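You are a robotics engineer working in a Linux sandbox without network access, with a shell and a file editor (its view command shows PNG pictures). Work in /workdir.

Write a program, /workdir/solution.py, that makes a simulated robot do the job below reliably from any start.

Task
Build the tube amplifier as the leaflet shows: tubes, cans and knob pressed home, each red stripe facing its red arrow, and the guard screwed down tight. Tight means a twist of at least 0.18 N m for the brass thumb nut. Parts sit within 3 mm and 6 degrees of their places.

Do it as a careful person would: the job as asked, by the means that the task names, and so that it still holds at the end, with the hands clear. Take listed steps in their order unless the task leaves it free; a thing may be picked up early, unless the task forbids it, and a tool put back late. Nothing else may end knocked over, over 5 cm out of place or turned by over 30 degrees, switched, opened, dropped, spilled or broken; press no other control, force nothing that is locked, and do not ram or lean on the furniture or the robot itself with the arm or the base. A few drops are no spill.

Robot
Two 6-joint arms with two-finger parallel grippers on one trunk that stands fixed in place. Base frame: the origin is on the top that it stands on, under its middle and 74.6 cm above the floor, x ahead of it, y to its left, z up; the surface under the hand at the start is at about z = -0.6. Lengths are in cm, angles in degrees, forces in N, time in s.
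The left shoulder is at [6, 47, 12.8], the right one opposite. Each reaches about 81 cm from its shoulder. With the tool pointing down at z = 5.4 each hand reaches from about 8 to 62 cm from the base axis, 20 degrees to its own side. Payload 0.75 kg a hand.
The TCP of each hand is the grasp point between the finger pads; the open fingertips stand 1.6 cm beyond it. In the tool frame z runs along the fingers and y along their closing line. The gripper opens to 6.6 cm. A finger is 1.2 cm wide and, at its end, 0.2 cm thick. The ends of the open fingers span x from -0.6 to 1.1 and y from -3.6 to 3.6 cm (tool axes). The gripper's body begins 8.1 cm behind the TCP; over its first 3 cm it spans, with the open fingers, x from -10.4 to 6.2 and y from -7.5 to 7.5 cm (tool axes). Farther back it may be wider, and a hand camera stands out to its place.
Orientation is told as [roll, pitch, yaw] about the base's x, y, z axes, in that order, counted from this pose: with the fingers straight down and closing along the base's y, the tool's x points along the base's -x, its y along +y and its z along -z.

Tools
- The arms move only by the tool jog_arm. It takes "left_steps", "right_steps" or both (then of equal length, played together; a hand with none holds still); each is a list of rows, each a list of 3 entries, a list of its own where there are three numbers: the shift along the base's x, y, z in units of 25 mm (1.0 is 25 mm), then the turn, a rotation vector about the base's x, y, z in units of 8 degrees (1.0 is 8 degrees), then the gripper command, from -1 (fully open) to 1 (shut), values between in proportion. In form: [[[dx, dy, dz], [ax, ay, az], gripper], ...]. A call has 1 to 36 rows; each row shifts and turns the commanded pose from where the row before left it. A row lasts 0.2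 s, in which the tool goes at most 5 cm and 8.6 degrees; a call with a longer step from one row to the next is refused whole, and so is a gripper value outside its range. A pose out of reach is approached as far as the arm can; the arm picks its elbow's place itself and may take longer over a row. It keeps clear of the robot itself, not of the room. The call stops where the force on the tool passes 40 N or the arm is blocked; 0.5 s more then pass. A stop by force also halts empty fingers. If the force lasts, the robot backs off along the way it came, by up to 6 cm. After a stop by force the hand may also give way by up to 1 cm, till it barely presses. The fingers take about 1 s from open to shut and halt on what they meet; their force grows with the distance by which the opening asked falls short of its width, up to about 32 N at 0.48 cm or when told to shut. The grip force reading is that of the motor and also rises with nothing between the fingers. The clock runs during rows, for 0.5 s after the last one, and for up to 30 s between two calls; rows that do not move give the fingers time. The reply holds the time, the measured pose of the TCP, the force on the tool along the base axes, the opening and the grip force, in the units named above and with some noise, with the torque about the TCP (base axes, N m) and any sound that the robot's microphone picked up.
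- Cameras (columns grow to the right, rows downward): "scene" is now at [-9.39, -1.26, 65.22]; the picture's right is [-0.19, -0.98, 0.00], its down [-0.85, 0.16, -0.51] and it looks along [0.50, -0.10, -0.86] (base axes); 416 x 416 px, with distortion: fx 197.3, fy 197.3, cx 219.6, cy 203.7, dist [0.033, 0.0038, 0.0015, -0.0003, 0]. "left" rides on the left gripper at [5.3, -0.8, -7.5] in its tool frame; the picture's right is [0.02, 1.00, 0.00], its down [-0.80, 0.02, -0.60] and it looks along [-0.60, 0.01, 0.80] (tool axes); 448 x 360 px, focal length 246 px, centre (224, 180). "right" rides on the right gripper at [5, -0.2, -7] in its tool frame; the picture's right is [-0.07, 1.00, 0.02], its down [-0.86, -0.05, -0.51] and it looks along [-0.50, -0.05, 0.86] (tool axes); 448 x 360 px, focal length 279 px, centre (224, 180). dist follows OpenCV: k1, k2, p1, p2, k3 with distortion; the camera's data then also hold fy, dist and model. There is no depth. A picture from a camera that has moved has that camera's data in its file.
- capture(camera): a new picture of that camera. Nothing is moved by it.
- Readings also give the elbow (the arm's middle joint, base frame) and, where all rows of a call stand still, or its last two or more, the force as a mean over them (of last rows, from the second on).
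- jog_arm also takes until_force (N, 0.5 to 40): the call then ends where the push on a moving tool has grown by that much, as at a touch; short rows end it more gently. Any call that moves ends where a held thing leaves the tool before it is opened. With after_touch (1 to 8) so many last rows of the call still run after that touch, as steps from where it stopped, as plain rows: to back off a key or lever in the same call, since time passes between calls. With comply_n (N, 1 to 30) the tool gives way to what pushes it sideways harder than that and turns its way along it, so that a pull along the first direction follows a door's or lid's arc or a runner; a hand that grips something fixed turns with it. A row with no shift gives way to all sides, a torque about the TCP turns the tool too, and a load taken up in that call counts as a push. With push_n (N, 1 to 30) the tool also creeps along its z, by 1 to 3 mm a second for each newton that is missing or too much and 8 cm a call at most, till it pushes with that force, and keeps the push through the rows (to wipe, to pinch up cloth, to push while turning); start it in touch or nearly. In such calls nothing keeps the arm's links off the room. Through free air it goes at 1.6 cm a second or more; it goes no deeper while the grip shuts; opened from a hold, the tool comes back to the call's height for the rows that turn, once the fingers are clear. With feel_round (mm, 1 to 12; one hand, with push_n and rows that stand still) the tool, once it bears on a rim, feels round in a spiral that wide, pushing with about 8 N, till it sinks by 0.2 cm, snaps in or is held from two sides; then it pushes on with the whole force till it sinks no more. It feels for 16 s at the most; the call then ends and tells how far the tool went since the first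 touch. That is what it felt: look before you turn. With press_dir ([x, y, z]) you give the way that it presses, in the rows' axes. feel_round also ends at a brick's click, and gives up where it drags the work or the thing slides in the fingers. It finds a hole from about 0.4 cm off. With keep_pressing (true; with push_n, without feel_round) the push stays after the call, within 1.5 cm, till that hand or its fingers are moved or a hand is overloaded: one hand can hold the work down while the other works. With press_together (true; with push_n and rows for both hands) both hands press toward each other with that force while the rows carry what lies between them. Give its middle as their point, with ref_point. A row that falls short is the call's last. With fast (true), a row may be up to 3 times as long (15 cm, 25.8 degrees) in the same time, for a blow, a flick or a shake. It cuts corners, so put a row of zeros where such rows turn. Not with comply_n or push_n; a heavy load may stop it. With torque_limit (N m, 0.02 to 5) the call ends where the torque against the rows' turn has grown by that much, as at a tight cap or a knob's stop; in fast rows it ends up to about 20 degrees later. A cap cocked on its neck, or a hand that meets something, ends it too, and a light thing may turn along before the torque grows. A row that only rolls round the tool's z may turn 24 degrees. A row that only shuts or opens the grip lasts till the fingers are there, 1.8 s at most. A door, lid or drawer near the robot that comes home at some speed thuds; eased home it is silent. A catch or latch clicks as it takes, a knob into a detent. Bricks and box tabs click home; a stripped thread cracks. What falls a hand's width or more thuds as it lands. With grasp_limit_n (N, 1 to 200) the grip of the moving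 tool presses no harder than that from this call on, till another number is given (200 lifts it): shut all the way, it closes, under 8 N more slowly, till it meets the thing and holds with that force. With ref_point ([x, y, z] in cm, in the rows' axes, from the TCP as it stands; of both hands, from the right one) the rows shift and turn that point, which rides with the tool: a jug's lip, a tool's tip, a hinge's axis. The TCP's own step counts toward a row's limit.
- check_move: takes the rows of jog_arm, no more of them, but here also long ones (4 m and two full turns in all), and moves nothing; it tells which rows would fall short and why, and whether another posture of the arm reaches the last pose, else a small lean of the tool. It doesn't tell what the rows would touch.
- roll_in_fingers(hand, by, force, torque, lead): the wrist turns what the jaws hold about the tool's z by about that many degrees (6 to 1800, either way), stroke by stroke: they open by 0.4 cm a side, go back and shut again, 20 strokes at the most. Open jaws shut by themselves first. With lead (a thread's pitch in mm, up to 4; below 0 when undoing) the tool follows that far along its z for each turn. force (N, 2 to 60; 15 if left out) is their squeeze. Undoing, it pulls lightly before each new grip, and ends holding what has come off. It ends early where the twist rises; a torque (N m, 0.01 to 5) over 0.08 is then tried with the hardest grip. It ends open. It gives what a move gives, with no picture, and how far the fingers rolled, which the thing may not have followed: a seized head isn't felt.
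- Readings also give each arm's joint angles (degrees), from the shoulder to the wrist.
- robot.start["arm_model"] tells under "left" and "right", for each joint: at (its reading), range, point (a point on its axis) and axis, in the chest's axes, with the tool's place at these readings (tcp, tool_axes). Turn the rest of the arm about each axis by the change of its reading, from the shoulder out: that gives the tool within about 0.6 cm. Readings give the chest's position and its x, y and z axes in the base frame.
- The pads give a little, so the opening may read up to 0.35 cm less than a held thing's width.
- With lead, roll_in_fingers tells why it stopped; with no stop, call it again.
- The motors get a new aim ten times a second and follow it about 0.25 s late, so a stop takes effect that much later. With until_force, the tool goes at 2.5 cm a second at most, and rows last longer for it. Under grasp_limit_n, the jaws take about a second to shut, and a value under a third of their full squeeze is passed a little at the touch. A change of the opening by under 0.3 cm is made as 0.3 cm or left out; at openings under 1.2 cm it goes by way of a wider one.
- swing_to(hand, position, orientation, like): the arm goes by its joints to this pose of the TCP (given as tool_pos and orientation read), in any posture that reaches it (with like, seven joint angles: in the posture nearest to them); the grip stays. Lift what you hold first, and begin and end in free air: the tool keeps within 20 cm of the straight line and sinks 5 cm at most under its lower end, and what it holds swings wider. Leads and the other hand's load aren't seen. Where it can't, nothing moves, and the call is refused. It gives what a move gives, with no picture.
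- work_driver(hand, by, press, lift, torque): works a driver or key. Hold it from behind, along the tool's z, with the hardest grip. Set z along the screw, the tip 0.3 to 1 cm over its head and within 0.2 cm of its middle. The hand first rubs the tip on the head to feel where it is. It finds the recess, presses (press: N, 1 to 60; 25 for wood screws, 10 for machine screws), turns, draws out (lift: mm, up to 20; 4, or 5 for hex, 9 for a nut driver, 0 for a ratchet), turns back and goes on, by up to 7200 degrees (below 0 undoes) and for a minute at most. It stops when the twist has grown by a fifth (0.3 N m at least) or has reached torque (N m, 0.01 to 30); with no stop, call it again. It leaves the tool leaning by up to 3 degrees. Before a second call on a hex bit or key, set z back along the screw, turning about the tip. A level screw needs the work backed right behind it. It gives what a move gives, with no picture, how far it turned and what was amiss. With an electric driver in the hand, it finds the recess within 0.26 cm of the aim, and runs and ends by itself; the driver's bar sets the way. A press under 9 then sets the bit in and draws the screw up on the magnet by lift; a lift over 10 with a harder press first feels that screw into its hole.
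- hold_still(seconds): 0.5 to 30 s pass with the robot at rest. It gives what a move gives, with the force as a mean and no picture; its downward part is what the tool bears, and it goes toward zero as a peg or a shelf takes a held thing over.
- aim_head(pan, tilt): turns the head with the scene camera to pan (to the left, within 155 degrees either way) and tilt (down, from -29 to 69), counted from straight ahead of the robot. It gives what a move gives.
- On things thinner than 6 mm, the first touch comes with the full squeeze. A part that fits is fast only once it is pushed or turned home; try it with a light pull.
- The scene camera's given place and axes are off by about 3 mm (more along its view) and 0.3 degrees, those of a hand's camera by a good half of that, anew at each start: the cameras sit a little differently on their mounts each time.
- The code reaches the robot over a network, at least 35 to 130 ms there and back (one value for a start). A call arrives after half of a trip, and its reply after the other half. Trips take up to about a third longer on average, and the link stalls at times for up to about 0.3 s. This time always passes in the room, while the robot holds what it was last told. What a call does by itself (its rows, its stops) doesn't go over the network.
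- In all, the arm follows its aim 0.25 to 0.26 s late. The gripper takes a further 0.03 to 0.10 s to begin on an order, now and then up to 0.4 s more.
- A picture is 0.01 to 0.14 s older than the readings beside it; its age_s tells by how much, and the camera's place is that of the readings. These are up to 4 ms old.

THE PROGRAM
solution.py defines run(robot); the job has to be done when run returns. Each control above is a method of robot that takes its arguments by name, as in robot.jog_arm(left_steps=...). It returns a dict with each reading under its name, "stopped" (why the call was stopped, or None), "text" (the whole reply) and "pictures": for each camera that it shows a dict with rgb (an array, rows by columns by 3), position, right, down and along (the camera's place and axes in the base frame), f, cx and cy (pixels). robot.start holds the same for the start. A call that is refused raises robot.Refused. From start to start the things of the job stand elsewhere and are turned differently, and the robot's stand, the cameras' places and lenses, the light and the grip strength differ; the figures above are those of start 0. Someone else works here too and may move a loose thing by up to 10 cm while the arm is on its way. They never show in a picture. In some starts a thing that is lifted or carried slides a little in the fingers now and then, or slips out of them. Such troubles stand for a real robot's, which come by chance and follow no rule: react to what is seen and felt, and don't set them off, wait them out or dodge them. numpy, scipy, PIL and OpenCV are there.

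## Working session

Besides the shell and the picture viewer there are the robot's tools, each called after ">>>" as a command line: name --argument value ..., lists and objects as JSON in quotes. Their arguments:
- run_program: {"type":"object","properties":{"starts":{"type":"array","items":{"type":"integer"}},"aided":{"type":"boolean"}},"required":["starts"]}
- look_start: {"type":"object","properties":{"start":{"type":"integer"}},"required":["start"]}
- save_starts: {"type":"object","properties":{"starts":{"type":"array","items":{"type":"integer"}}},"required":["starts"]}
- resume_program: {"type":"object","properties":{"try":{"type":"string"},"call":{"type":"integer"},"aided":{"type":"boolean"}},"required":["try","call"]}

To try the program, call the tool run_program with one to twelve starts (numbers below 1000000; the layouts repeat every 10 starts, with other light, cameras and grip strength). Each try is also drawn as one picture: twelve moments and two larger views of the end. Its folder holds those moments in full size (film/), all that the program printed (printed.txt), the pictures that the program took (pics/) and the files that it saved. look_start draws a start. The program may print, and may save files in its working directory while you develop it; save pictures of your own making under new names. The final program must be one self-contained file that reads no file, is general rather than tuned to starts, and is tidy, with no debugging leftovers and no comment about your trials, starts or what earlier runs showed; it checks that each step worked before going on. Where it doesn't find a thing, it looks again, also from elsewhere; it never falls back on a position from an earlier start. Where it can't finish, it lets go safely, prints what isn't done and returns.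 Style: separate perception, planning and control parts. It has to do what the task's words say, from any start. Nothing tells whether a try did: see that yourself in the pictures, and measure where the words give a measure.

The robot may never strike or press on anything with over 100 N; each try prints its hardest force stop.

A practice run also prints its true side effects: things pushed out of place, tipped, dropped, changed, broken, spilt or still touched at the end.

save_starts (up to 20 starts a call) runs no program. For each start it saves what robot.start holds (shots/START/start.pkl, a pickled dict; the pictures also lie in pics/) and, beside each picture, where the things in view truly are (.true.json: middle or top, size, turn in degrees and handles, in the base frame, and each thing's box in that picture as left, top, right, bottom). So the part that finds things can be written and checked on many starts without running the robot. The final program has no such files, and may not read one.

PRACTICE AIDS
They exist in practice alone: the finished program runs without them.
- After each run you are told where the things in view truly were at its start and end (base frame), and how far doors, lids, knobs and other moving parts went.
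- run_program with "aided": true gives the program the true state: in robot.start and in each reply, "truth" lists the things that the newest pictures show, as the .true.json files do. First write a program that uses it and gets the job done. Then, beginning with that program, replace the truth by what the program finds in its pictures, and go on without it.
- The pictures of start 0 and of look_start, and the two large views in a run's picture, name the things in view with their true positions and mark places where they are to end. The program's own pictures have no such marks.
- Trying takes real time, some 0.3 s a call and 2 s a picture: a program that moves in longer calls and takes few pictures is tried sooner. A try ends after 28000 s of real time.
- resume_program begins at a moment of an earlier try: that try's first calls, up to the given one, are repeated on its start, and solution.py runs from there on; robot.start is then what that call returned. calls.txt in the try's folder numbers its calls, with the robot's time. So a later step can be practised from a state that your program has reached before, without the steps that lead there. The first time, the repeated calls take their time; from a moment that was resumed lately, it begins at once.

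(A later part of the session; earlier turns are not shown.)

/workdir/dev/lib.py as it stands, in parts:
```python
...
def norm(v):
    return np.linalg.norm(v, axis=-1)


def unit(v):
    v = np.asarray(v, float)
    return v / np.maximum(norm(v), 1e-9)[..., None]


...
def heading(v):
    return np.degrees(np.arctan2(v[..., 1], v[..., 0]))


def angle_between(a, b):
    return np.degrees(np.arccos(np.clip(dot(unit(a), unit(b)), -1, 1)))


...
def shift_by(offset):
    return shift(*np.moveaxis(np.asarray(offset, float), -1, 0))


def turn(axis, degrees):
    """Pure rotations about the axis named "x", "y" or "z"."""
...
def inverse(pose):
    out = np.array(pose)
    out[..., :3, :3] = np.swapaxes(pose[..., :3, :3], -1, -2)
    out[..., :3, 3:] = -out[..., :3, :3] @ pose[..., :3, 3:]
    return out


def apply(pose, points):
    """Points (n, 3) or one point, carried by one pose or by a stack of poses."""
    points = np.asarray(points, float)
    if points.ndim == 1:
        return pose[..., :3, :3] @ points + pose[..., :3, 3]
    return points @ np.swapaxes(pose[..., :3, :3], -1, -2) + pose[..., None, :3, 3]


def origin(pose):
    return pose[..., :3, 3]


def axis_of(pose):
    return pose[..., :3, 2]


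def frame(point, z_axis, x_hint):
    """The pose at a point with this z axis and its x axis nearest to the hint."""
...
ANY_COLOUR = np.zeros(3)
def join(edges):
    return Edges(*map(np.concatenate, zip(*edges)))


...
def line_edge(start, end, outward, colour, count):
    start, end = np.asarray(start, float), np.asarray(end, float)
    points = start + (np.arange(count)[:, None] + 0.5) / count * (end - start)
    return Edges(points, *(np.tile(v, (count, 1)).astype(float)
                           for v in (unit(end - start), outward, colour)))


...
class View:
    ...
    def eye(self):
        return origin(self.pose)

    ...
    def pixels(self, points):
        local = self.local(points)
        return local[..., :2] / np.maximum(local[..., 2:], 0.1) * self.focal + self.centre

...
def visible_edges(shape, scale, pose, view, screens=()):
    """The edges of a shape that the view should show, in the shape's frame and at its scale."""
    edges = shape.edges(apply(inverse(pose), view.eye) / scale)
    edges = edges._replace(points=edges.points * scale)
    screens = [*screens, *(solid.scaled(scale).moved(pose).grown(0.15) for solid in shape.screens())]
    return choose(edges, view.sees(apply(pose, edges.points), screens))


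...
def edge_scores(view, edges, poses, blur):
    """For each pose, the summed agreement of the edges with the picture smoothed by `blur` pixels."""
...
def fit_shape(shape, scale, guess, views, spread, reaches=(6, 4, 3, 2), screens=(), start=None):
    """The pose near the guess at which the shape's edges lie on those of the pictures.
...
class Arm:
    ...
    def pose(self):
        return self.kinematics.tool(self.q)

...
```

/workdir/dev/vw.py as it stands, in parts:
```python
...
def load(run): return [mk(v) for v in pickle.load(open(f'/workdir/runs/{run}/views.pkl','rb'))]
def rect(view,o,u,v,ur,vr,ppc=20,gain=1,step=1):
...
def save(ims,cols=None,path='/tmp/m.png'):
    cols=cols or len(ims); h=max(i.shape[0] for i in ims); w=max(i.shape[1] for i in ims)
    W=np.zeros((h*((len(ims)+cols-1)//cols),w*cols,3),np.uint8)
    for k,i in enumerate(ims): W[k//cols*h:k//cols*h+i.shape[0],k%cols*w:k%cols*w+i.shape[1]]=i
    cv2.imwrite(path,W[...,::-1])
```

>>> run_program --starts '[0,1,2,3,4,5,6,7,8,9]' --aided true

```text
start 0: the program ran to its end; ended at 8 s after 4 calls; force stops 0; side effects: none; picture: runs/008_start0/film.png
truly, at the start (base frame, cm): amplifier chassis middle [41.1, -12.3, 8.8], turned 102.0 degrees; guard pillar middle [47.3, -33.2, 5.5], turned -23.0 degrees; guard pillar middle [49.8, -38.2, 5.5], turned 105.0 degrees; tube guard middle [28.2, -37.3, 2.0], turned 92.0 degrees; large vacuum tube middle [45.4, 13.1, 1.9], turned 160.0 degrees; large vacuum tube middle [41.4, 25.6, 1.9], turned -1.0 degrees; small vacuum tube middle [23.5, 0.7, 1.4], turned -48.0 degrees; small vacuum tube middle [18.9, 14.1, 0.4], turned 175.0 degrees; capacitor can middle [48.6, 7.9, 1.6], turned 26.0 degrees; capacitor can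 middle [24.8, -8.6, 1.6], turned 79.0 degrees; brass thumb nut middle [24.0, -43.5, 1.2], turned -147.0 degrees; brass thumb nut middle [20.5, -14.8, 0.2], turned -1.0 degrees; volume knob middle [15.7, 18.8, 0.3], turned 43.0 degrees; amplifier project board middle [38.1, -10.8, 0.9], turned -88.0 degrees; amplifier leaflet middle [66.6, 5.3, 12.3], turned -90.0 degrees; duster middle [33.9, -66.9, 0.9], its own corners [[28.1, -65.1, 0.6], [29.0, -73.2, -0.5], [41.8, -60.1, -0.5], [36.3, -53.1, -0.3]], 32% lying open
truly, at the end (base frame, cm): amplifier chassis middle [41.1, -12.3, 8.8], turned 102.0 degrees; guard pillar middle [47.3, -33.2, 5.5], turned -23.0 degrees; guard pillar middle [49.8, -38.2, 5.5], turned 105.0 degrees; tube guard middle [28.2, -37.3, 2.0], turned 92.0 degrees; large vacuum tube middle [45.4, 13.1, 1.9], turned 160.0 degrees; large vacuum tube middle [41.4, 25.6, 1.9], turned -1.0 degrees; small vacuum tube middle [23.5, 0.7, 1.4], turned -48.0 degrees; small vacuum tube middle [18.9, 14.1, 0.4], turned 175.0 degrees; capacitor can middle [48.6, 7.9, 1.6], turned 26.0 degrees; capacitor can middle [24.8, -8.6, 1.6], turned 79.0 degrees; brass thumb nut middle [24.0, -43.5, 1.2], turned -147.0 degrees; brass thumb nut middle [20.5, -14.8, 0.2], turned -1.0 degrees; volume knob middle [15.7, 18.8, 0.3], turned 43.0 degrees; purple band t-shirt middle [30.9, 48.5, 3.8], its own corners (two of the hem, then the upper outer ends) [[17.9, 48.1, -0.1], [31.6, 51.0, -0.4], [21.1, 35.9, -0.5], [22.8, 54.6, -0.5]], the middle of its top edge [43.9, 46.1, -0.1], 13% lying open; duster middle [33.9, -66.9, 0.9], its own corners [[28.1, -65.1, 0.6], [29.0, -73.2, -0.5], [41.8, -60.1, -0.5], [36.3, -53.1, -0.3]], 32% lying open
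Traceback (most recent call last):
  File "solution.py", line 951, in run
    try: f(Spy(robot))
         ~^^^^^^^^^^^^
  File "solution.py", line 965, in run
    C, s = true_chassis(robot)
           ~~~~~~~~~~~~^^^^^^^
  File "solution.py", line 919, in true_chassis
    t = true_things(robot, 'amplifier chassis')[0]; s = true_things(robot, 'amplifier project board')[0]['size'][0] / 82
                                                        ~~~~~~~~~~~~~~~~~~~~~~~~~~~~~~~~~~~~~~~~~~~~~^^^
IndexError: list index out of range

start 1: the program ran to its end; ended at 5 s after 4 calls; force stops 0; side effects: none; picture: runs/008_start1/film.png
truly, at the start (base frame, cm): amplifier chassis middle [37.2, 10.9, 9.0], turned 156.0 degrees; guard pillar middle [41.0, -14.2, 5.7], turned 109.0 degrees; guard pillar middle [45.6, -18.6, 5.7], turned -167.0 degrees; tube guard middle [23.6, -18.2, 2.2], turned 90.0 degrees; large vacuum tube middle [42.3, 25.3, 2.1], turned 79.0 degrees; large vacuum tube middle [40.3, 43.5, 2.1], turned -29.0 degrees; small vacuum tube middle [14.5, 30.4, 0.6], turned 51.0 degrees; small vacuum tube middle [23.8, 23.6, 1.6], turned -83.0 degrees; capacitor can middle [38.5, 36.8, 1.8], turned -142.0 degrees; capacitor can middle [15.6, 25.8, 0.7], turned 139.0 degrees; brass thumb nut middle [14.9, -22.4, 0.3], turned -30.0 degrees; brass thumb nut middle [31.4, -19.8, 1.3], turned -70.0 degrees; volume knob middle [13.3, 10.2, 0.4], turned 10.0 degrees; duster middle [28.4, -47.8, 1.0], its own corners [[22.7, -45.7, 0.7], [23.2, -53.9, -0.4], [36.5, -41.2, -0.4], [31.3, -34.0, -0.2]], 32% lying open; amplifier project board middle [34.6, 8.2, 1.0], turned -90.0 degrees; amplifier leaflet middle [63.8, 24.4, 13.5], turned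 -91.0 degrees
truly, at the end (base frame, cm): amplifier chassis middle [37.2, 10.9, 9.0], turned 156.0 degrees; guard pillar middle [41.0, -14.2, 5.7], turned 109.0 degrees; guard pillar middle [45.6, -18.6, 5.7], turned -167.0 degrees; tube guard middle [23.6, -18.2, 2.2], turned 90.0 degrees; large vacuum tube middle [42.3, 25.3, 2.1], turned 79.0 degrees; large vacuum tube middle [40.3, 43.5, 2.1], turned -29.0 degrees; small vacuum tube middle [14.5, 30.4, 0.6], turned 51.0 degrees; small vacuum tube middle [23.8, 23.6, 1.6], turned -83.0 degrees; capacitor can middle [38.5, 36.8, 1.8], turned -142.0 degrees; capacitor can middle [15.6, 25.8, 0.7], turned 139.0 degrees; brass thumb nut middle [14.9, -22.4, 0.3], turned -30.0 degrees; brass thumb nut middle [31.4, -19.8, 1.3], turned -70.0 degrees; volume knob middle [13.3, 10.2, 0.4], turned 10.0 degrees; duster middle [28.4, -47.8, 1.0], its own corners [[22.7, -45.7, 0.7], [23.2, -53.9, -0.4], [36.5, -41.2, -0.4], [31.3, -34.0, -0.2]], 32% lying open; purple band t-shirt middle [29.4, 67.7, 3.9], its own corners (two of the hem, then the upper outer ends) [[16.4, 67.8, 0.0], [30.2, 70.2, -0.3], [19.2, 55.5, -0.4], [21.5, 74.1, -0.4]], the middle of its top edge [42.3, 64.8, 0.0], 13% lying open
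Traceback (most recent call last):
  File "solution.py", line 951, in run
    try: f(Spy(robot))
         ~^^^^^^^^^^^^
  File "solution.py", line 965, in run
    C, s = true_chassis(robot)
           ~~~~~~~~~~~~^^^^^^^
  File "solution.py", line 919, in true_chassis
    t = true_things(robot, 'amplifier chassis')[0]; s = true_things(robot, 'amplifier project board')[0]['size'][0] / 82
                                                        ~~~~~~~~~~~~~~~~~~~~~~~~~~~~~~~~~~~~~~~~~~~~~^^^
IndexError: list index out of range

start 2: the program ran to its end; ended at 7 s after 4 calls; force stops 0; side effects: none; picture: runs/008_start2/film.png
truly, at the start (base frame, cm): amplifier chassis middle [40.1, 6.2, 8.4], turned -95.0 degrees; guard pillar middle [42.8, -17.5, 5.3], turned 75.0 degrees; guard pillar middle [41.1, -22.3, 5.3], turned 106.0 degrees; tube guard middle [24.6, -18.4, 2.1], turned 86.0 degrees; large vacuum tube middle [44.3, 28.0, 1.9], turned -92.0 degrees; large vacuum tube middle [47.9, 36.8, 1.9], turned 128.0 degrees; small vacuum tube middle [20.5, 18.2, 0.8], turned -106.0 degrees; small vacuum tube middle [26.8, 18.9, 1.5], turned -173.0 degrees; capacitor can middle [42.2, 23.6, 1.7], turned -29.0 degrees; capacitor can middle [19.6, 26.8, 0.8], turned 109.0 degrees; brass thumb nut middle [15.3, 0.1, 0.3], turned 156.0 degrees; brass thumb nut middle [26.1, 1.9, 1.3], turned 43.0 degrees; volume knob middle [22.0, 6.0, 1.4], turned -142.0 degrees; amplifier project board middle [37.0, 5.2, 1.0], turned -95.0 degrees
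truly, at the end (base frame, cm): amplifier chassis middle [40.1, 6.2, 8.4], turned -95.0 degrees; guard pillar middle [42.8, -17.5, 5.3], turned 75.0 degrees; guard pillar middle [41.1, -22.3, 5.3], turned 106.0 degrees; tube guard middle [24.6, -18.4, 2.1], turned 86.0 degrees; large vacuum tube middle [44.3, 28.0, 1.9], turned -92.0 degrees; large vacuum tube middle [47.9, 36.8, 1.9], turned 128.0 degrees; small vacuum tube middle [20.5, 18.2, 0.8], turned -106.0 degrees; small vacuum tube middle [26.8, 18.9, 1.5], turned -173.0 degrees; capacitor can middle [42.2, 23.6, 1.7], turned -29.0 degrees; capacitor can middle [19.6, 26.8, 0.8], turned 109.0 degrees; brass thumb nut middle [15.3, 0.1, 0.3], turned 156.0 degrees; brass thumb nut middle [26.1, 1.9, 1.3], turned 43.0 degrees; volume knob middle [22.0, 6.0, 1.4], turned -142.0 degrees; duster middle [26.3, -50.0, 1.1], its own corners [[20.7, -47.5, 0.8], [20.6, -55.7, -0.3], [34.8, -44.2, -0.3], [30.2, -36.6, -0.2]], 32% lying open; purple band t-shirt middle [36.8, 64.9, 4.0], its own corners (two of the hem, then the upper outer ends) [[23.8, 66.1, 0.0], [37.8, 67.3, -0.2], [25.5, 53.6, -0.3], [29.5, 72.0, -0.3]], the middle of its top edge [49.3, 61.0, 0.1], 13% lying open
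Traceback (most recent call last):
  File "solution.py", line 951, in run
    try: f(Spy(robot))
         ~^^^^^^^^^^^^
  File "solution.py", line 965, in run
    C, s = true_chassis(robot)
           ~~~~~~~~~~~~^^^^^^^
  File "solution.py", line 919, in true_chassis
    t = true_things(robot, 'amplifier chassis')[0]; s = true_things(robot, 'amplifier project board')[0]['size'][0] / 82
                                                        ~~~~~~~~~~~~~~~~~~~~~~~~~~~~~~~~~~~~~~~~~~~~~^^^
IndexError: list index out of range

start 3: the program ran to its end; ended at 249 s after 127 calls; force stops 0; side effects: none; picture: runs/008_start3/film.png
truly, at the start (base frame, cm): amplifier chassis middle [37.6, 17.2, 8.7], turned -92.0 degrees; guard pillar middle [40.2, -2.8, 5.5], turned 65.0 degrees; guard pillar middle [43.8, -11.2, 5.5], turned -150.0 degrees; tube guard middle [22.9, -8.1, 2.0], turned 88.0 degrees; large vacuum tube middle [43.7, 54.0, 1.9], turned -40.0 degrees; large vacuum tube middle [45.5, 43.7, 1.9], turned 22.0 degrees; small vacuum tube middle [21.6, 24.9, 1.4], turned -79.0 degrees; small vacuum tube middle [17.3, 56.2, 0.5], turned 149.0 degrees; capacitor can middle [39.8, 32.8, 1.6], turned -24.0 degrees; capacitor can middle [20.1, 20.5, 1.6], turned -100.0 degrees; brass thumb nut middle [15.6, -8.4, 0.2], turned 134.0 degrees; brass thumb nut middle [14.1, 7.7, 0.2], turned -42.0 degrees; volume knob middle [16.1, 31.7, 0.3], turned -7.0 degrees; duster middle [26.3, -38.4, 0.9], its own corners [[20.6, -36.1, 0.7], [20.9, -44.2, -0.5], [34.7, -32.1, -0.5], [29.7, -24.7, -0.3]], 32% lying open; amplifier project board middle [34.7, 17.3, 0.9], turned -92.0 degrees
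truly, at the end (base frame, cm): amplifier chassis middle [37.6, 17.2, 8.7], turned -92.0 degrees; guard pillar middle [40.2, -2.8, 5.5], turned 65.0 degrees; guard pillar middle [43.8, -11.2, 5.5], turned -150.0 degrees; tube guard middle [22.9, -8.1, 2.0], turned 88.0 degrees; large vacuum tube middle [43.7, 54.0, 1.9], turned -40.0 degrees; large vacuum tube middle [45.5, 43.7, 1.9], turned 22.0 degrees; small vacuum tube middle [21.6, 24.9, 1.4], turned -79.0 degrees; small vacuum tube middle [17.3, 56.2, 0.5], turned 149.0 degrees; capacitor can middle [39.8, 32.8, 1.6], turned -24.0 degrees; capacitor can middle [20.1, 20.5, 1.6], turned -100.0 degrees; brass thumb nut middle [15.6, -8.4, 0.2], turned 134.0 degrees; brass thumb nut middle [14.1, 7.7, 0.2], turned -42.0 degrees; volume knob middle [16.1, 31.7, 0.3], turned -7.0 degrees; duster middle [26.3, -38.4, 0.9], its own corners [[20.6, -36.1, 0.7], [20.9, -44.2, -0.5], [34.7, -32.1, -0.5], [29.7, -24.7, -0.3]], 32% lying open; purple band t-shirt middle [32.0, 77.0, 3.8], its own corners (two of the hem, then the upper outer ends) [[19.0, 77.6, -0.1], [32.9, 79.4, -0.4], [21.2, 65.2, -0.5], [24.4, 83.7, -0.5]], the middle of its top edge [44.7, 73.6, -0.1], 13% lying open; amplifier project board middle [34.7, 17.3, 0.9], turned -92.0 degrees
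248.5

start 4: the program ran to its end; ended at 5 s after 4 calls; force stops 0; side effects: none; picture: runs/008_start4/film.png
truly, at the start (base frame, cm): amplifier chassis middle [40.2, 12.2, 8.4], turned -85.0 degrees; guard pillar middle [45.1, -14.6, 5.2], turned -15.0 degrees; guard pillar middle [43.5, -21.6, 5.2], turned -178.0 degrees; tube guard middle [26.5, -17.4, 1.8], turned 88.0 degrees; large vacuum tube middle [43.9, 31.0, 1.7], turned 31.0 degrees; large vacuum tube middle [41.0, 47.1, 1.6], turned 131.0 degrees; small vacuum tube middle [17.2, 19.8, 0.3], turned -140.0 degrees; small vacuum tube middle [15.2, 28.8, 0.3], turned -14.0 degrees; capacitor can middle [46.4, 35.9, 1.5], turned -68.0 degrees; capacitor can middle [18.1, 15.4, 0.5], turned -1.0 degrees; brass thumb nut middle [38.2, -28.1, 1.0], turned -40.0 degrees; brass thumb nut middle [32.1, -20.4, 1.0], turned 139.0 degrees; volume knob middle [24.0, 10.1, 1.1], turned 81.0 degrees; duster middle [30.9, -48.2, 0.8], its own corners [[25.2, -46.2, 0.5], [25.8, -54.3, -0.6], [39.0, -41.7, -0.6], [33.7, -34.5, -0.5]], 32% lying open; amplifier project board middle [36.9, 7.7, 0.7], turned -90.0 degrees; amplifier leaflet middle [66.2, 25.9, 13.0], turned -90.0 degrees
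truly, at the end (base frame, cm): amplifier chassis middle [40.2, 12.2, 8.4], turned -85.0 degrees; guard pillar middle [45.1, -14.6, 5.2], turned -15.0 degrees; guard pillar middle [43.5, -21.6, 5.2], turned -178.0 degrees; tube guard middle [26.5, -17.4, 1.8], turned 88.0 degrees; large vacuum tube middle [43.9, 31.0, 1.7], turned 31.0 degrees; large vacuum tube middle [41.0, 47.1, 1.6], turned 131.0 degrees; small vacuum tube middle [17.2, 19.8, 0.3], turned -140.0 degrees; small vacuum tube middle [15.2, 28.8, 0.3], turned -14.0 degrees; capacitor can middle [46.4, 35.9, 1.5], turned -68.0 degrees; capacitor can middle [18.1, 15.4, 0.5], turned -1.0 degrees; brass thumb nut middle [38.2, -28.1, 1.0], turned -40.0 degrees; brass thumb nut middle [32.1, -20.4, 1.0], turned 139.0 degrees; volume knob middle [24.0, 10.1, 1.1], turned 81.0 degrees; duster middle [30.9, -48.2, 0.8], its own corners [[25.2, -46.2, 0.5], [25.8, -54.3, -0.6], [39.0, -41.7, -0.6], [33.7, -34.5, -0.5]], 32% lying open; purple band t-shirt middle [31.6, 67.2, 3.7], its own corners (two of the hem, then the upper outer ends) [[18.5, 67.3, -0.3], [32.4, 69.7, -0.5], [21.4, 55.0, -0.6], [23.7, 73.6, -0.6]], the middle of its top edge [44.4, 64.4, -0.2], 13% lying open
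Traceback (most recent call last):
  File "solution.py", line 951, in run
    try: f(Spy(robot))
         ~^^^^^^^^^^^^
  File "solution.py", line 965, in run
    C, s = true_chassis(robot)
           ~~~~~~~~~~~~^^^^^^^
  File "solution.py", line 919, in true_chassis
    t = true_things(robot, 'amplifier chassis')[0]; s = true_things(robot, 'amplifier project board')[0]['size'][0] / 82
                                                        ~~~~~~~~~~~~~~~~~~~~~~~~~~~~~~~~~~~~~~~~~~~~~^^^
IndexError: list index out of range

start 5: the program ran to its end; ended at 8 s after 4 calls; force stops 0; side effects: none; picture: runs/008_start5/film.png
truly, at the start (base frame, cm): amplifier chassis middle [40.9, -8.7, 8.7], turned -86.0 degrees; guard pillar middle [46.6, -27.9, 5.4], turned -93.0 degrees; guard pillar middle [45.2, -37.8, 5.4], turned -92.0 degrees; tube guard middle [26.3, -33.8, 1.9], turned 90.0 degrees; large vacuum tube middle [43.8, 29.1, 1.8], turned -81.0 degrees; large vacuum tube middle [48.2, 13.3, 1.8], turned 85.0 degrees; small vacuum tube middle [19.0, 6.4, 0.8], turned -86.0 degrees; small vacuum tube middle [17.0, -9.4, 0.3], turned -76.0 degrees; capacitor can middle [42.9, 21.8, 1.5], turned 48.0 degrees; capacitor can middle [24.9, -9.3, 1.5], turned -101.0 degrees; brass thumb nut middle [17.9, -15.0, 0.1], turned -152.0 degrees; brass thumb nut middle [35.1, -40.6, 1.1], turned 2.0 degrees; volume knob middle [18.3, 3.2, 0.2], turned -13.0 degrees; amplifier project board middle [37.5, -7.7, 0.8], turned -90.0 degrees; amplifier leaflet middle [66.5, 11.6, 13.3], turned -89.0 degrees
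truly, at the end (base frame, cm): amplifier chassis middle [40.9, -8.7, 8.7], turned -86.0 degrees; guard pillar middle [46.6, -27.9, 5.4], turned -93.0 degrees; guard pillar middle [45.2, -37.8, 5.4], turned -92.0 degrees; tube guard middle [26.3, -33.8, 1.9], turned 90.0 degrees; large vacuum tube middle [43.8, 29.1, 1.8], turned -81.0 degrees; large vacuum tube middle [48.2, 13.3, 1.8], turned 85.0 degrees; small vacuum tube middle [19.0, 6.4, 0.8], turned -86.0 degrees; small vacuum tube middle [17.0, -9.4, 0.3], turned -76.0 degrees; capacitor can middle [42.9, 21.8, 1.5], turned 48.0 degrees; capacitor can middle [24.9, -9.3, 1.5], turned -101.0 degrees; brass thumb nut middle [17.9, -15.0, 0.1], turned -152.0 degrees; brass thumb nut middle [35.1, -40.6, 1.1], turned 2.0 degrees; volume knob middle [18.3, 3.2, 0.2], turned -13.0 degrees; purple band t-shirt middle [32.6, 51.8, 3.6], its own corners (two of the hem, then the upper outer ends) [[19.5, 51.9, -0.3], [33.4, 54.2, -0.6], [22.3, 39.6, -0.6], [24.7, 58.3, -0.6]], the middle of its top edge [45.4, 48.9, -0.2], 13% lying open; duster middle [31.1, -63.7, 0.8], its own corners [[25.4, -61.6, 0.5], [25.9, -69.7, -0.7], [39.2, -57.1, -0.7], [34.0, -49.9, -0.5]], 32% lying open
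Traceback (most recent call last):
  File "solution.py", line 951, in run
    try: f(Spy(robot))
         ~^^^^^^^^^^^^
  File "solution.py", line 965, in run
    C, s = true_chassis(robot)
           ~~~~~~~~~~~~^^^^^^^
  File "solution.py", line 919, in true_chassis
    t = true_things(robot, 'amplifier chassis')[0]; s = true_things(robot, 'amplifier project board')[0]['size'][0] / 82
                                                        ~~~~~~~~~~~~~~~~~~~~~~~~~~~~~~~~~~~~~~~~~~~~~^^^
IndexError: list index out of range

start 6: the program ran to its end; ended at 266 s after 128 calls; force stops 0; side effects: none; picture: runs/008_start6/film.png
truly, at the start (base frame, cm): amplifier chassis middle [44.0, 18.8, 9.0], turned -77.0 degrees; guard pillar middle [45.8, -5.1, 5.8], turned -138.0 degrees; guard pillar middle [43.5, -11.1, 5.8], turned 70.0 degrees; tube guard middle [23.8, -7.9, 2.4], turned -94.0 degrees; large vacuum tube middle [45.7, 42.5, 2.3], turned 171.0 degrees; large vacuum tube middle [51.6, 38.1, 2.3], turned -28.0 degrees; small vacuum tube middle [23.4, 37.7, 0.8], turned -167.0 degrees; small vacuum tube middle [18.1, 56.7, 0.8], turned -14.0 degrees; capacitor can middle [49.2, 50.1, 2.0], turned 66.0 degrees; capacitor can middle [23.2, 59.2, 1.0], turned 112.0 degrees; brass thumb nut middle [19.3, -8.6, 1.6], turned -132.0 degrees; brass thumb nut middle [24.0, 14.4, 1.6], turned -154.0 degrees; volume knob middle [19.7, 36.8, 0.7], turned -107.0 degrees; amplifier project board middle [38.5, 15.2, 1.3], turned -99.0 degrees; duster middle [25.6, -39.5, 1.3], its own corners [[20.1, -36.7, 1.1], [19.7, -44.9, -0.1], [34.4, -34.0, -0.1], [30.1, -26.2, 0.1]], 32% lying open; amplifier leaflet middle [69.8, 29.8, 13.6],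 turned -97.0 degrees
truly, at the end (base frame, cm): amplifier chassis middle [44.0, 18.8, 9.0], turned -77.0 degrees; guard pillar middle [45.8, -5.1, 5.8], turned -138.0 degrees; guard pillar middle [43.5, -11.1, 5.8], turned 70.0 degrees; tube guard middle [23.8, -7.9, 2.4], turned -94.0 degrees; large vacuum tube middle [45.7, 42.5, 2.3], turned 171.0 degrees; large vacuum tube middle [51.6, 38.1, 2.3], turned -28.0 degrees; small vacuum tube middle [23.4, 37.7, 0.8], turned -167.0 degrees; small vacuum tube middle [18.1, 56.7, 0.8], turned -14.0 degrees; capacitor can middle [49.2, 50.1, 2.0], turned 66.0 degrees; capacitor can middle [23.2, 59.2, 1.0], turned 112.0 degrees; brass thumb nut middle [19.3, -8.6, 1.6], turned -132.0 degrees; brass thumb nut middle [24.0, 14.4, 1.6], turned -154.0 degrees; volume knob middle [19.7, 36.8, 0.7], turned -107.0 degrees; duster middle [25.6, -39.5, 1.3], its own corners [[20.1, -36.7, 1.1], [19.7, -44.9, -0.1], [34.4, -34.0, -0.1], [30.1, -26.2, 0.1]], 32% lying open; purple band t-shirt middle [41.0, 75.0, 4.2], its own corners (two of the hem, then the upper outer ends) [[28.0, 76.7, 0.3], [42.0, 77.3, 0.0], [29.2, 64.1, -0.1], [33.9, 82.3, -0.1]], the middle of its top edge [53.3, 70.5, 0.3], 13% lying open; amplifier project board middle [38.5, 15.2, 1.3], turned -99.0 degrees
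265.5

start 7: the program ran to its end; ended at 5 s after 4 calls; force stops 0; side effects: none; picture: runs/008_start7/film.png
truly, at the start (base frame, cm): amplifier chassis middle [39.6, 7.5, 8.4], turned -88.0 degrees; guard pillar middle [46.5, -17.7, 5.3], turned -43.0 degrees; guard pillar middle [44.4, -21.4, 5.3], turned 165.0 degrees; tube guard middle [27.7, -18.6, 2.0], turned 91.0 degrees; large vacuum tube middle [44.7, 42.8, 1.8], turned -6.0 degrees; large vacuum tube middle [36.8, 31.6, 5.0], turned 45.0 degrees; small vacuum tube middle [12.0, 24.5, 0.5], turned 2.0 degrees; small vacuum tube middle [21.3, 5.5, 1.0], turned -142.0 degrees; capacitor can middle [44.2, 32.2, 1.6], turned -136.0 degrees; capacitor can middle [18.9, 9.8, 0.7], turned -129.0 degrees; brass thumb nut middle [18.4, -23.3, 0.3], turned 5.0 degrees; brass thumb nut middle [20.6, -5.0, 0.3], turned -40.0 degrees; volume knob middle [22.5, 41.9, 0.9], turned -41.0 degrees; duster middle [31.5, -50.3, 1.0], its own corners [[25.8, -48.2, 0.7], [26.3, -56.4, -0.4], [39.7, -43.8, -0.4], [34.5, -36.6, -0.2]], 32% lying open; amplifier project board middle [38.3, 5.6, 0.9], turned -91.0 degrees
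truly, at the end (base frame, cm): amplifier chassis middle [39.6, 7.5, 8.4], turned -88.0 degrees; guard pillar middle [46.5, -17.7, 5.3], turned -43.0 degrees; guard pillar middle [44.4, -21.4, 5.3], turned 165.0 degrees; tube guard middle [27.7, -18.6, 2.0], turned 91.0 degrees; large vacuum tube middle [44.7, 42.8, 1.8], turned -6.0 degrees; large vacuum tube middle [36.8, 31.6, 5.0], turned 45.0 degrees; small vacuum tube middle [12.0, 24.5, 0.5], turned 2.0 degrees; small vacuum tube middle [21.3, 5.5, 1.0], turned -142.0 degrees; capacitor can middle [44.2, 32.2, 1.6], turned -136.0 degrees; capacitor can middle [18.9, 9.8, 0.7], turned -129.0 degrees; brass thumb nut middle [18.4, -23.3, 0.3], turned 5.0 degrees; brass thumb nut middle [20.6, -5.0, 0.3], turned -40.0 degrees; volume knob middle [22.5, 41.9, 0.9], turned -41.0 degrees; duster middle [31.5, -50.3, 1.0], its own corners [[25.8, -48.2, 0.7], [26.3, -56.4, -0.4], [39.7, -43.8, -0.4], [34.5, -36.6, -0.2]], 32% lying open; purple band t-shirt middle [33.9, 65.1, 3.9], its own corners (two of the hem, then the upper outer ends) [[20.8, 65.3, 0.0], [34.7, 67.6, -0.3], [23.4, 53.0, -0.4], [26.0, 71.7, -0.4]], the middle of its top edge [46.7, 62.1, 0.0], 13% lying open
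Traceback (most recent call last):
  File "solution.py", line 951, in run
    try: f(Spy(robot))
         ~^^^^^^^^^^^^
  File "solution.py", line 965, in run
    C, s = true_chassis(robot)
           ~~~~~~~~~~~~^^^^^^^
  File "solution.py", line 919, in true_chassis
    t = true_things(robot, 'amplifier chassis')[0]; s = true_things(robot, 'amplifier project board')[0]['size'][0] / 82
                                                        ~~~~~~~~~~~~~~~~~~~~~~~~~~~~~~~~~~~~~~~~~~~~~^^^
IndexError: list index out of range

start 8: the program ran to its end; ended at 5 s after 4 calls; force stops 0; side effects: none; picture: runs/008_start8/film.png
truly, at the start (base frame, cm): amplifier chassis middle [42.5, 6.3, 8.8], turned 104.0 degrees; guard pillar middle [48.2, -17.3, 5.6], turned -92.0 degrees; guard pillar middle [46.4, -23.6, 5.6], turned 92.0 degrees; tube guard middle [28.3, -23.7, 2.2], turned 93.0 degrees; large vacuum tube middle [40.4, 28.4, 2.1], turned 159.0 degrees; large vacuum tube middle [42.6, 36.8, 2.1], turned 171.0 degrees; small vacuum tube middle [23.8, 16.1, 1.6], turned -112.0 degrees; small vacuum tube middle [19.1, 20.6, 1.1], turned -32.0 degrees; capacitor can middle [34.7, 22.7, 3.8], turned -25.0 degrees; capacitor can middle [17.2, 34.5, 0.8], turned -110.0 degrees; brass thumb nut middle [39.9, -18.0, 1.3], turned 167.0 degrees; brass thumb nut middle [33.2, -33.5, 1.3], turned 33.0 degrees; volume knob middle [15.4, 25.6, 0.5], turned -108.0 degrees; duster middle [34.3, -53.7, 1.1], its own corners [[28.4, -51.9, 0.8], [29.4, -60.0, -0.3], [42.0, -46.8, -0.3], [36.4, -39.8, -0.2]], 32% lying open; amplifier project board middle [37.7, 2.5, 1.1], turned -87.0 degrees; purple band t-shirt middle [29.6, 61.7, 4.0], its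 own corners (two of the hem, then the upper outer ends) [[16.6, 61.1, 0.0], [30.3, 64.2, -0.2], [19.9, 49.0, -0.3], [21.4, 67.7, -0.3]], the middle of its top edge [42.6, 59.4, 0.1], 13% lying open
truly, at the end (base frame, cm): amplifier chassis middle [42.5, 6.3, 8.8], turned 104.0 degrees; guard pillar middle [48.2, -17.3, 5.6], turned -92.0 degrees; guard pillar middle [46.4, -23.6, 5.6], turned 92.0 degrees; tube guard middle [28.3, -23.7, 2.2], turned 93.0 degrees; large vacuum tube middle [40.4, 28.4, 2.1], turned 159.0 degrees; large vacuum tube middle [42.6, 36.8, 2.1], turned 171.0 degrees; small vacuum tube middle [23.8, 16.1, 1.6], turned -112.0 degrees; small vacuum tube middle [19.1, 20.6, 1.1], turned -32.0 degrees; capacitor can middle [34.7, 22.7, 3.8], turned -25.0 degrees; capacitor can middle [17.2, 34.5, 0.8], turned -110.0 degrees; brass thumb nut middle [39.9, -18.0, 1.3], turned 167.0 degrees; brass thumb nut middle [33.2, -33.5, 1.3], turned 33.0 degrees; volume knob middle [15.4, 25.6, 0.5], turned -108.0 degrees; duster middle [34.3, -53.7, 1.1], its own corners [[28.4, -51.9, 0.8], [29.4, -60.0, -0.3], [42.0, -46.8, -0.3], [36.4, -39.8, -0.2]], 32% lying open; purple band t-shirt middle [29.6, 61.7, 4.0], its own corners (two of the hem, then the upper outer ends) [[16.6, 61.1, 0.0], [30.3, 64.2, -0.2], [19.9, 49.0, -0.3], [21.4, 67.7, -0.3]], the middle of its top edge [42.6, 59.4, 0.1], 13% lying open
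Traceback (most recent call last):
  File "solution.py", line 951, in run
    try: f(Spy(robot))
         ~^^^^^^^^^^^^
  File "solution.py", line 965, in run
    C, s = true_chassis(robot)
           ~~~~~~~~~~~~^^^^^^^
  File "solution.py", line 919, in true_chassis
    t = true_things(robot, 'amplifier chassis')[0]; s = true_things(robot, 'amplifier project board')[0]['size'][0] / 82
                                                        ~~~~~~~~~~~~~~~~~~~~~~~~~~~~~~~~~~~~~~~~~~~~~^^^
IndexError: list index out of range

start 9: the program ran to its end; ended at 8 s after 4 calls; force stops 0; side effects: none; picture: runs/008_start9/film.png
truly, at the start (base frame, cm): amplifier chassis middle [39.0, -3.4, 8.7], turned -91.0 degrees; guard pillar middle [44.2, -22.4, 5.6], turned 106.0 degrees; guard pillar middle [39.4, -28.9, 5.6], turned 22.0 degrees; tube guard middle [23.5, -26.3, 2.4], turned 62.0 degrees; large vacuum tube middle [36.9, 11.3, 2.2], turned -99.0 degrees; large vacuum tube middle [39.5, 25.4, 2.2], turned 173.0 degrees; small vacuum tube middle [22.9, 7.2, 1.8], turned -15.0 degrees; small vacuum tube middle [17.0, 6.5, 0.9], turned -78.0 degrees; capacitor can middle [43.3, 16.7, 2.0], turned 149.0 degrees; capacitor can middle [18.5, 24.7, 1.1], turned -165.0 degrees; brass thumb nut middle [27.4, -32.4, 1.6], turned 9.0 degrees; brass thumb nut middle [12.8, -29.9, 0.6], turned 105.0 degrees; volume knob middle [16.5, 15.3, 0.7], turned -159.0 degrees; amplifier project board middle [35.1, -2.0, 1.3], turned -93.0 degrees; amplifier leaflet middle [63.9, 13.3, 12.6], turned -95.0 degrees
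truly, at the end (base frame, cm): amplifier chassis middle [39.0, -3.4, 8.7], turned -91.0 degrees; guard pillar middle [44.2, -22.4, 5.6], turned 106.0 degrees; guard pillar middle [39.4, -28.9, 5.6], turned 22.0 degrees; tube guard middle [23.5, -26.3, 2.4], turned 62.0 degrees; large vacuum tube middle [36.9, 11.3, 2.2], turned -99.0 degrees; large vacuum tube middle [39.5, 25.4, 2.2], turned 173.0 degrees; small vacuum tube middle [22.9, 7.2, 1.8], turned -15.0 degrees; small vacuum tube middle [17.0, 6.5, 0.9], turned -78.0 degrees; capacitor can middle [43.3, 16.7, 2.0], turned 149.0 degrees; capacitor can middle [18.5, 24.7, 1.1], turned -165.0 degrees; brass thumb nut middle [27.4, -32.4, 1.6], turned 9.0 degrees; brass thumb nut middle [12.8, -29.9, 0.6], turned 105.0 degrees; volume knob middle [16.5, 15.3, 0.7], turned -159.0 degrees; purple band t-shirt middle [31.8, 56.8, 4.2], its own corners (two of the hem, then the upper outer ends) [[18.8, 57.4, 0.3], [32.7, 59.2, 0.1], [21.0, 45.0, 0.0], [24.2, 63.6, 0.0]], the middle of its top edge [44.5, 53.3, 0.4], 13% lying open; duster middle [25.5, -58.5, 1.4], its own corners [[19.8, -56.2, 1.1], [20.0, -64.4, -0.1], [33.8, -52.3, -0.1], [28.9, -44.9, 0.1]], 32% lying open
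Traceback (most recent call last):
  File "solution.py", line 951, in run
    try: f(Spy(robot))
         ~^^^^^^^^^^^^
  File "solution.py", line 965, in run
    C, s = true_chassis(robot)
           ~~~~~~~~~~~~^^^^^^^
  File "solution.py", line 919, in true_chassis
    t = true_things(robot, 'amplifier chassis')[0]; s = true_things(robot, 'amplifier project board')[0]['size'][0] / 82
                                                        ~~~~~~~~~~~~~~~~~~~~~~~~~~~~~~~~~~~~~~~~~~~~~^^^
IndexError: list index out of range
```

```bash
cd /workdir/dev; grep -c route ../runs/008_start3/log.txt; grep -vE "^route 1|^cal" ../runs/008_start3/log.txt | cut -c1-200| head -20; cat > g2.py <<'E'
from vw import *
import sys
V=load(sys.argv[1]); E=V[-1].info; B=E['B']; s=E['s']
# mosaic in the board frame
ppc=14
a=np.arange(-50,50,1/ppc); b=np.arange(22,-32,-1/ppc)
P=apply(B,np.stack(np.broadcast_arrays(a[None,:]*s,b[:,None]*s,0),-1).reshape(-1,3)).reshape(len(b),len(a),3)
best=np.full(P.shape[:2],1e9); im=np.zeros(P.shape,np.uint8)
for v in V:
    if v.info['tag']!='survey': continue
    px=v.pixels(P).astype(np.float32); ok=cv2.remap(v.clear,px,None,cv2.INTER_NEAREST)>0
    d=norm(P-v.eye)**2/(v.eye[2]); m=ok&(d<best); best[m]=d[m]; im[m]=cv2.remap(v.rgb,px,None,cv2.INTER_CUBIC)[m]
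for x in range(-50,50,5): cv2.putText(im,str(x),(int((x+50)*ppc),12),0,.4,(255,0,0)); cv2.line(im,(int((x+50)*ppc),0),(int((x+50)*ppc),20),(255,0,0))
for y in range(-30,22,5): cv2.putText(im,str(y),(0,int((22-y)*ppc)),0,.4,(255,0,0)); cv2.line(im,(0,int((22-y)*ppc)),(20,int((22-y)*ppc)),(255,0,0))
save([im])
E
python3 g2.py 008_start3
```

```text
45
scale 0.9780992220632035 0.9743902439024391 chassis err [ 0.19  0.01 -0.    0.    0.   -0.55] misfit [0.39 0.33 0.28 0.31 0.54 0.28] 95.7
left [-0.65  0.09 -0.55  2.13  0.43  0.78] [0.   0.01 0.08 0.12 0.01 0.  ] [ 0.1   0.18  0.21 -0.01 -0.03 -0.03]
right [-0.49 -0.39  0.13  0.73  0.5  -3.59] [0.   0.02 0.09 0.09 0.1  0.  ] [-0.06 -0.05  0.04  0.05 -0.11 -0.08]
noview 31 8
route 2 0.02
route 2 0.05
route 2 0.01
```

View /tmp/m.png

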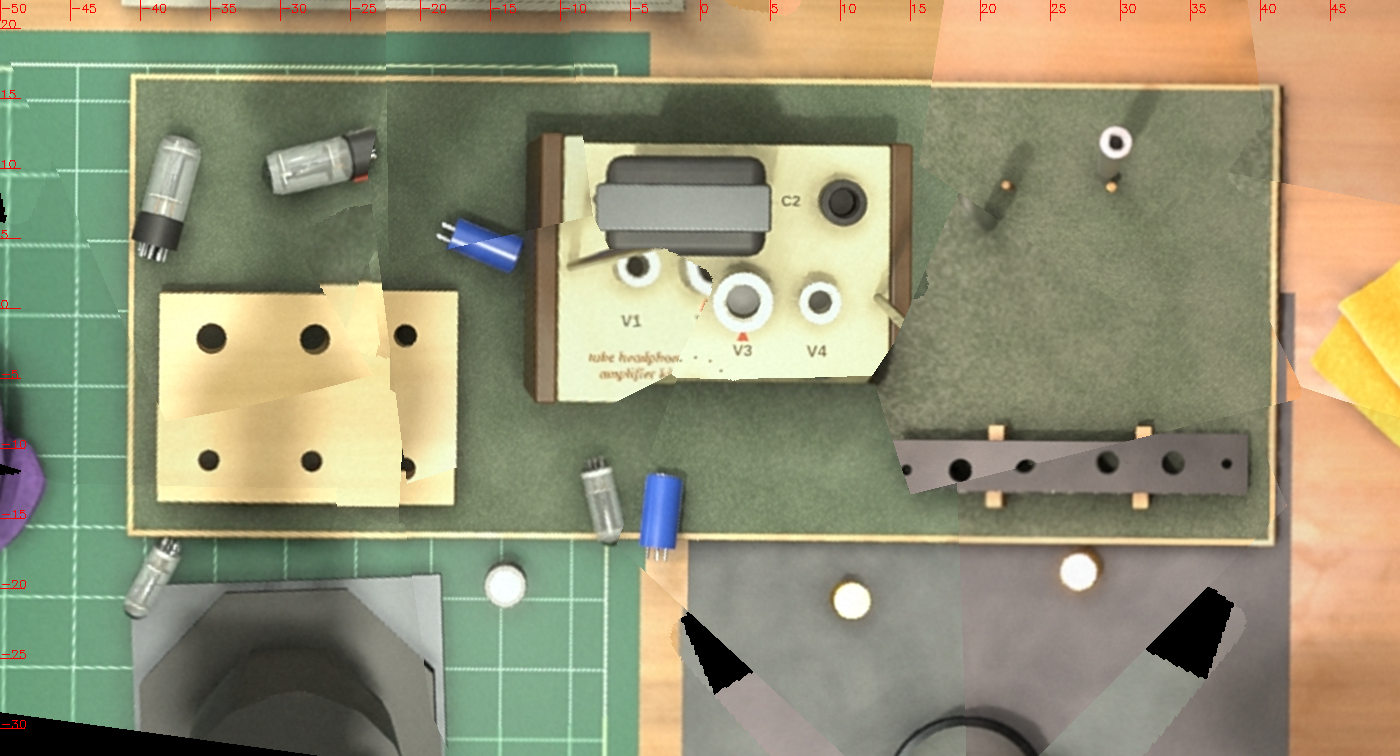

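```bash
cd /workdir/dev; cat > g3.py <<'E'
from vw import *
import sys
ims=[]
for run in ('008_start3','008_start6'):
    V=load(run); E=V[-1].info; s=E['s']
    for k,v in enumerate(V):
        if v.info['tag']=='close' and any(n in v.info['name'] for n in sys.argv[1:]):
            c=np.array(v.info['centre']); px=v.pixels(c); r=int(v.focal*5/norm(c-v.eye))
            d=unit(c-v.eye); F=frame(c,d,v.pose[:3,0])
            im=rect(v,c,F[:3,0]*s,F[:3,1]*s,(-5,5),(-5,5),ppc=24,step=100)
            cv2.putText(im,run[-1]+':%d'%k,(5,230),0,.5,(255,255,0)); ims.append(im)
save(ims,8)
E
python3 g3.py vacuum can knob nut
```

```text
(no output)
```

View /tmp/m.png

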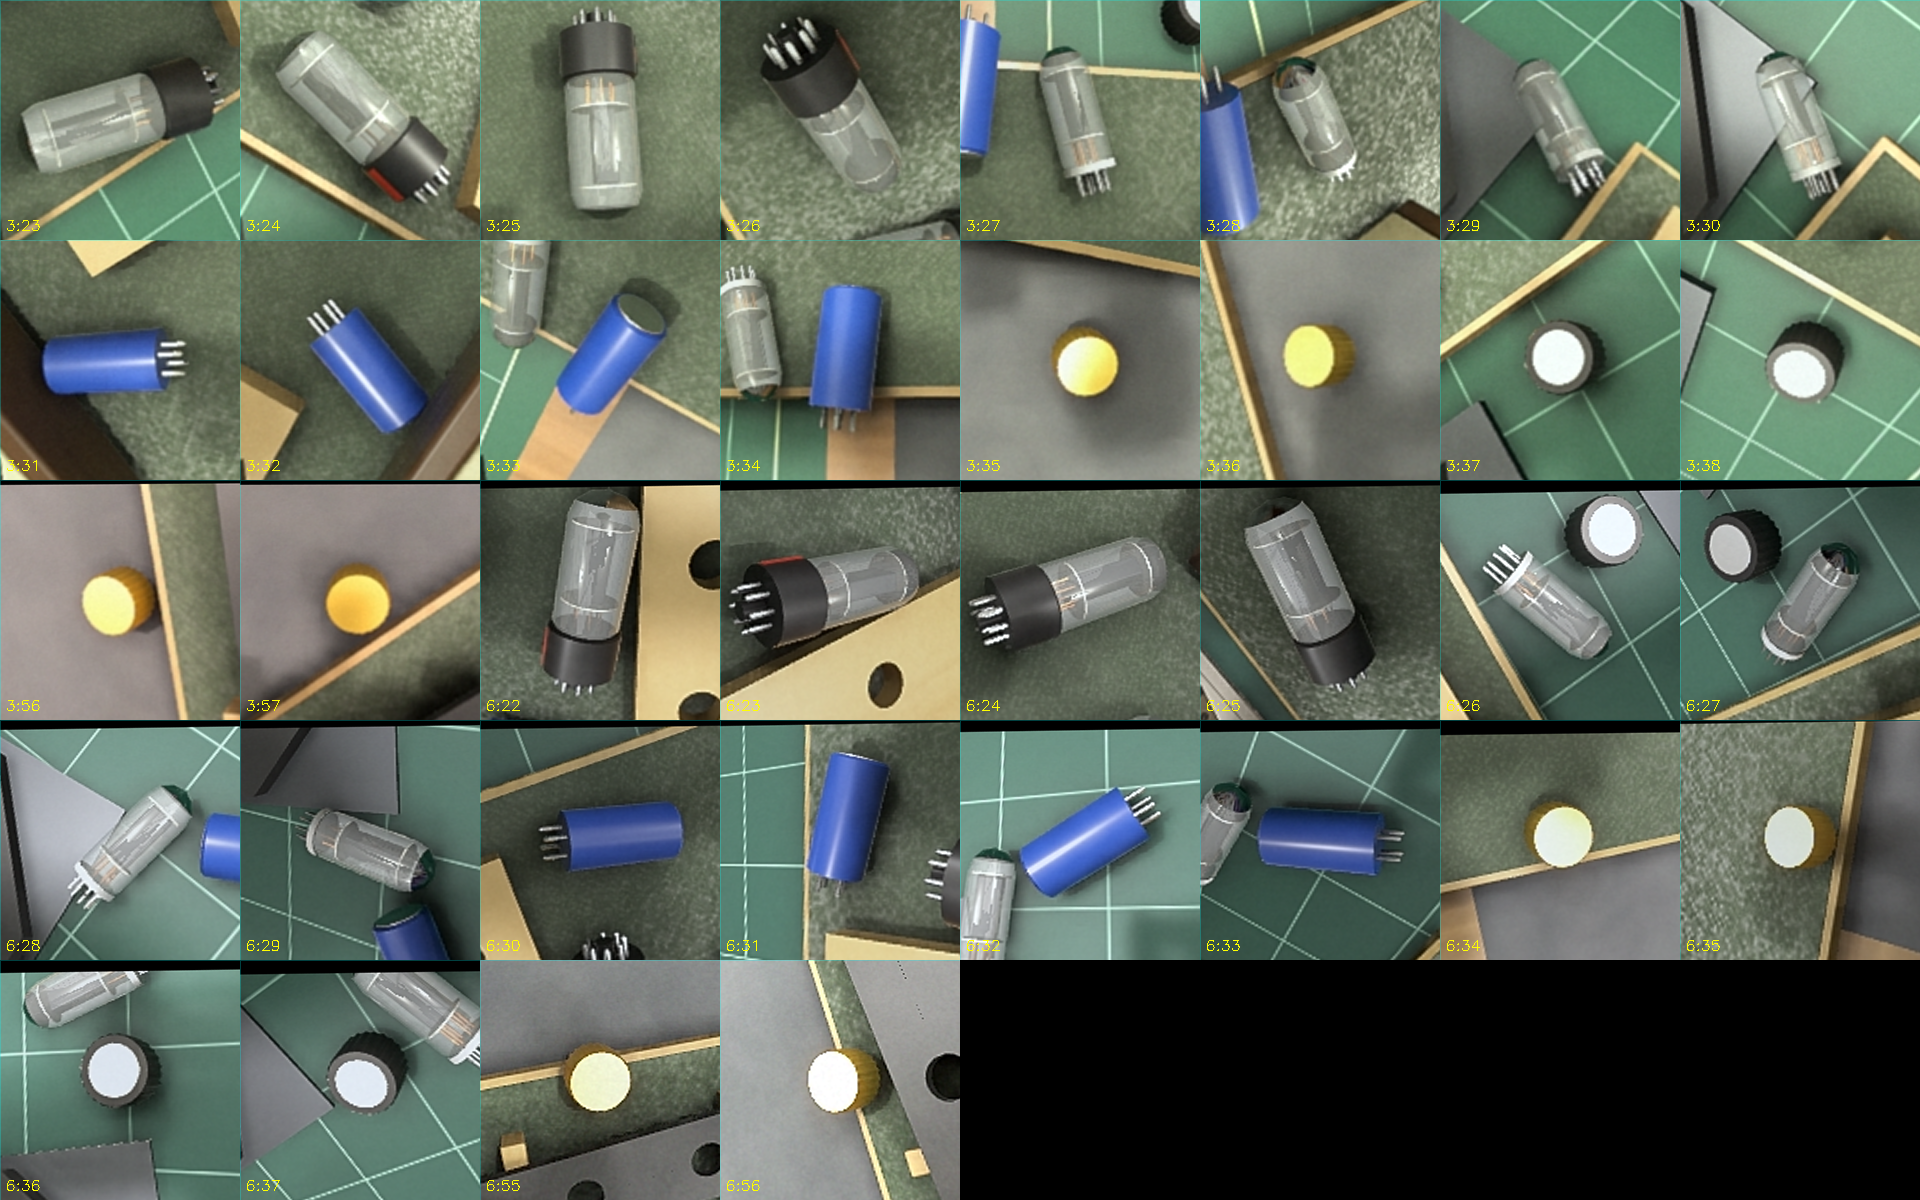

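```bash
cd /workdir/dev; cat > g4.py <<'E'
from vw import *
import sys
# find the lying direction by edge symmetry, rectify on the plane through the axis
R={'large vacuum tube':(1.5,3),'small vacuum tube':(1.05,2),'capacitor can':(1.25,1.8)}
ims=[]
for run,ks in (('008_start3',(23,25,27,31,34)),('008_start6',(22,24,28,26,32,33,30))):
    V=load(run); E=V[-1].info; s=E['s']
    for k in ks:
        v=V[k]; c=np.array(v.info['centre']); r,l=R[v.info['name']]
        views=[w for w in V if w.info['tag']=='close' and w.info['centre']==v.info['centre']]
        class Sh:
            def edges(self,eye):
                a=heading(eye); b=np.degrees(np.arccos(r/norm(eye[:2])))
                return join([line_edge(o*r-l*Z,o*r+l*Z,o,ANY_COLOUR,20) for o in turn('z',[a-b,a+b])[:,:3,0]])
            def screens(self): return []
        P=shift_by(c)@turn('z',np.arange(0,180,4))@turn('y',90)
        sc=[sum(edge_scores(w,visible_edges(Sh(),s,p,w),p[None],2)[0] for w in views) for p in P]
        f=fit_shape(Sh(),s,P[np.argmax(sc)],views,[.3,.3,.01,5,5,.01])
        ax=axis_of(f.pose); side=unit(np.cross(ax,v.eye-c))
        print(run,k,f.support,origin(f.pose)-c,heading(ax),'eye',apply(inverse(f.pose),v.eye), 90-angle_between(ax,v.eye-c))
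        ims.append(rect(v,origin(f.pose),ax*s,side*s,(-5,5),(-2.4,2.4),ppc=60,gain=1.3))
save(ims,3)
E
python3 g4.py
```

```text
008_start3 23 0.8 [-0.08 -0.18  0.03] 162.31807128657053 eye [-16.98   4.11  -3.68] -11.768782172192132
008_start3 25 0.8875 [-0.1  -0.02 -0.18] 100.5011022736588 eye [-17.11  -5.45   1.94] 6.279957137025363
008_start3 27 0.95 [ 0.03 -0.15 -0.03] 11.323220257093174 eye [-17.04  -5.73   1.85] 5.86273665327451
008_start3 31 0.975 [ 0.03 -0.02  0.03] 64.95199760179791 eye [-14.64   8.54   6.05] 19.644394025998764
008_start3 34 0.9875 [-0.03 -0.19 -0.05] 171.49825912115844 eye [-17.05   5.53   2.22] 7.0397587708462055
008_start6 22 0.55 [ 0.1  -0.02  0.02] 79.90977830601908 eye [-17.25   0.13  -5.51] -17.692538399986148
008_start6 24 0.4375 [ 0.16 -0.03  0.  ] 78.4216158566592 eye [-16.41   0.37   7.28] 23.913615486053587
008_start6 28 0.45 [ 0.18 -0.09 -0.1 ] 67.07212901977492 eye [-17.14  -5.37   1.33] 4.236037940467355
008_start6 26 0.3625 [0.09 0.   0.16] 89.1908802703176 eye [-16.74  -4.72  -4.2 ] -13.446747379279302
008_start6 32 0.95 [ 0.05 -0.1  -0.24] 21.928241869523433 eye [-17.12  -5.27   2.76] 8.888615449686469
008_start6 33 0.95 [ 0.05 -0.1  -0.24] 21.928241869523433 eye [-15.06   8.83   5.23] 16.935430386216964
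008_start6 30 0.7875 [ 0.03  0.08 -0.2 ] 155.37699999398654 eye [-16.99  -3.59   5.64] 18.15003012521096
```

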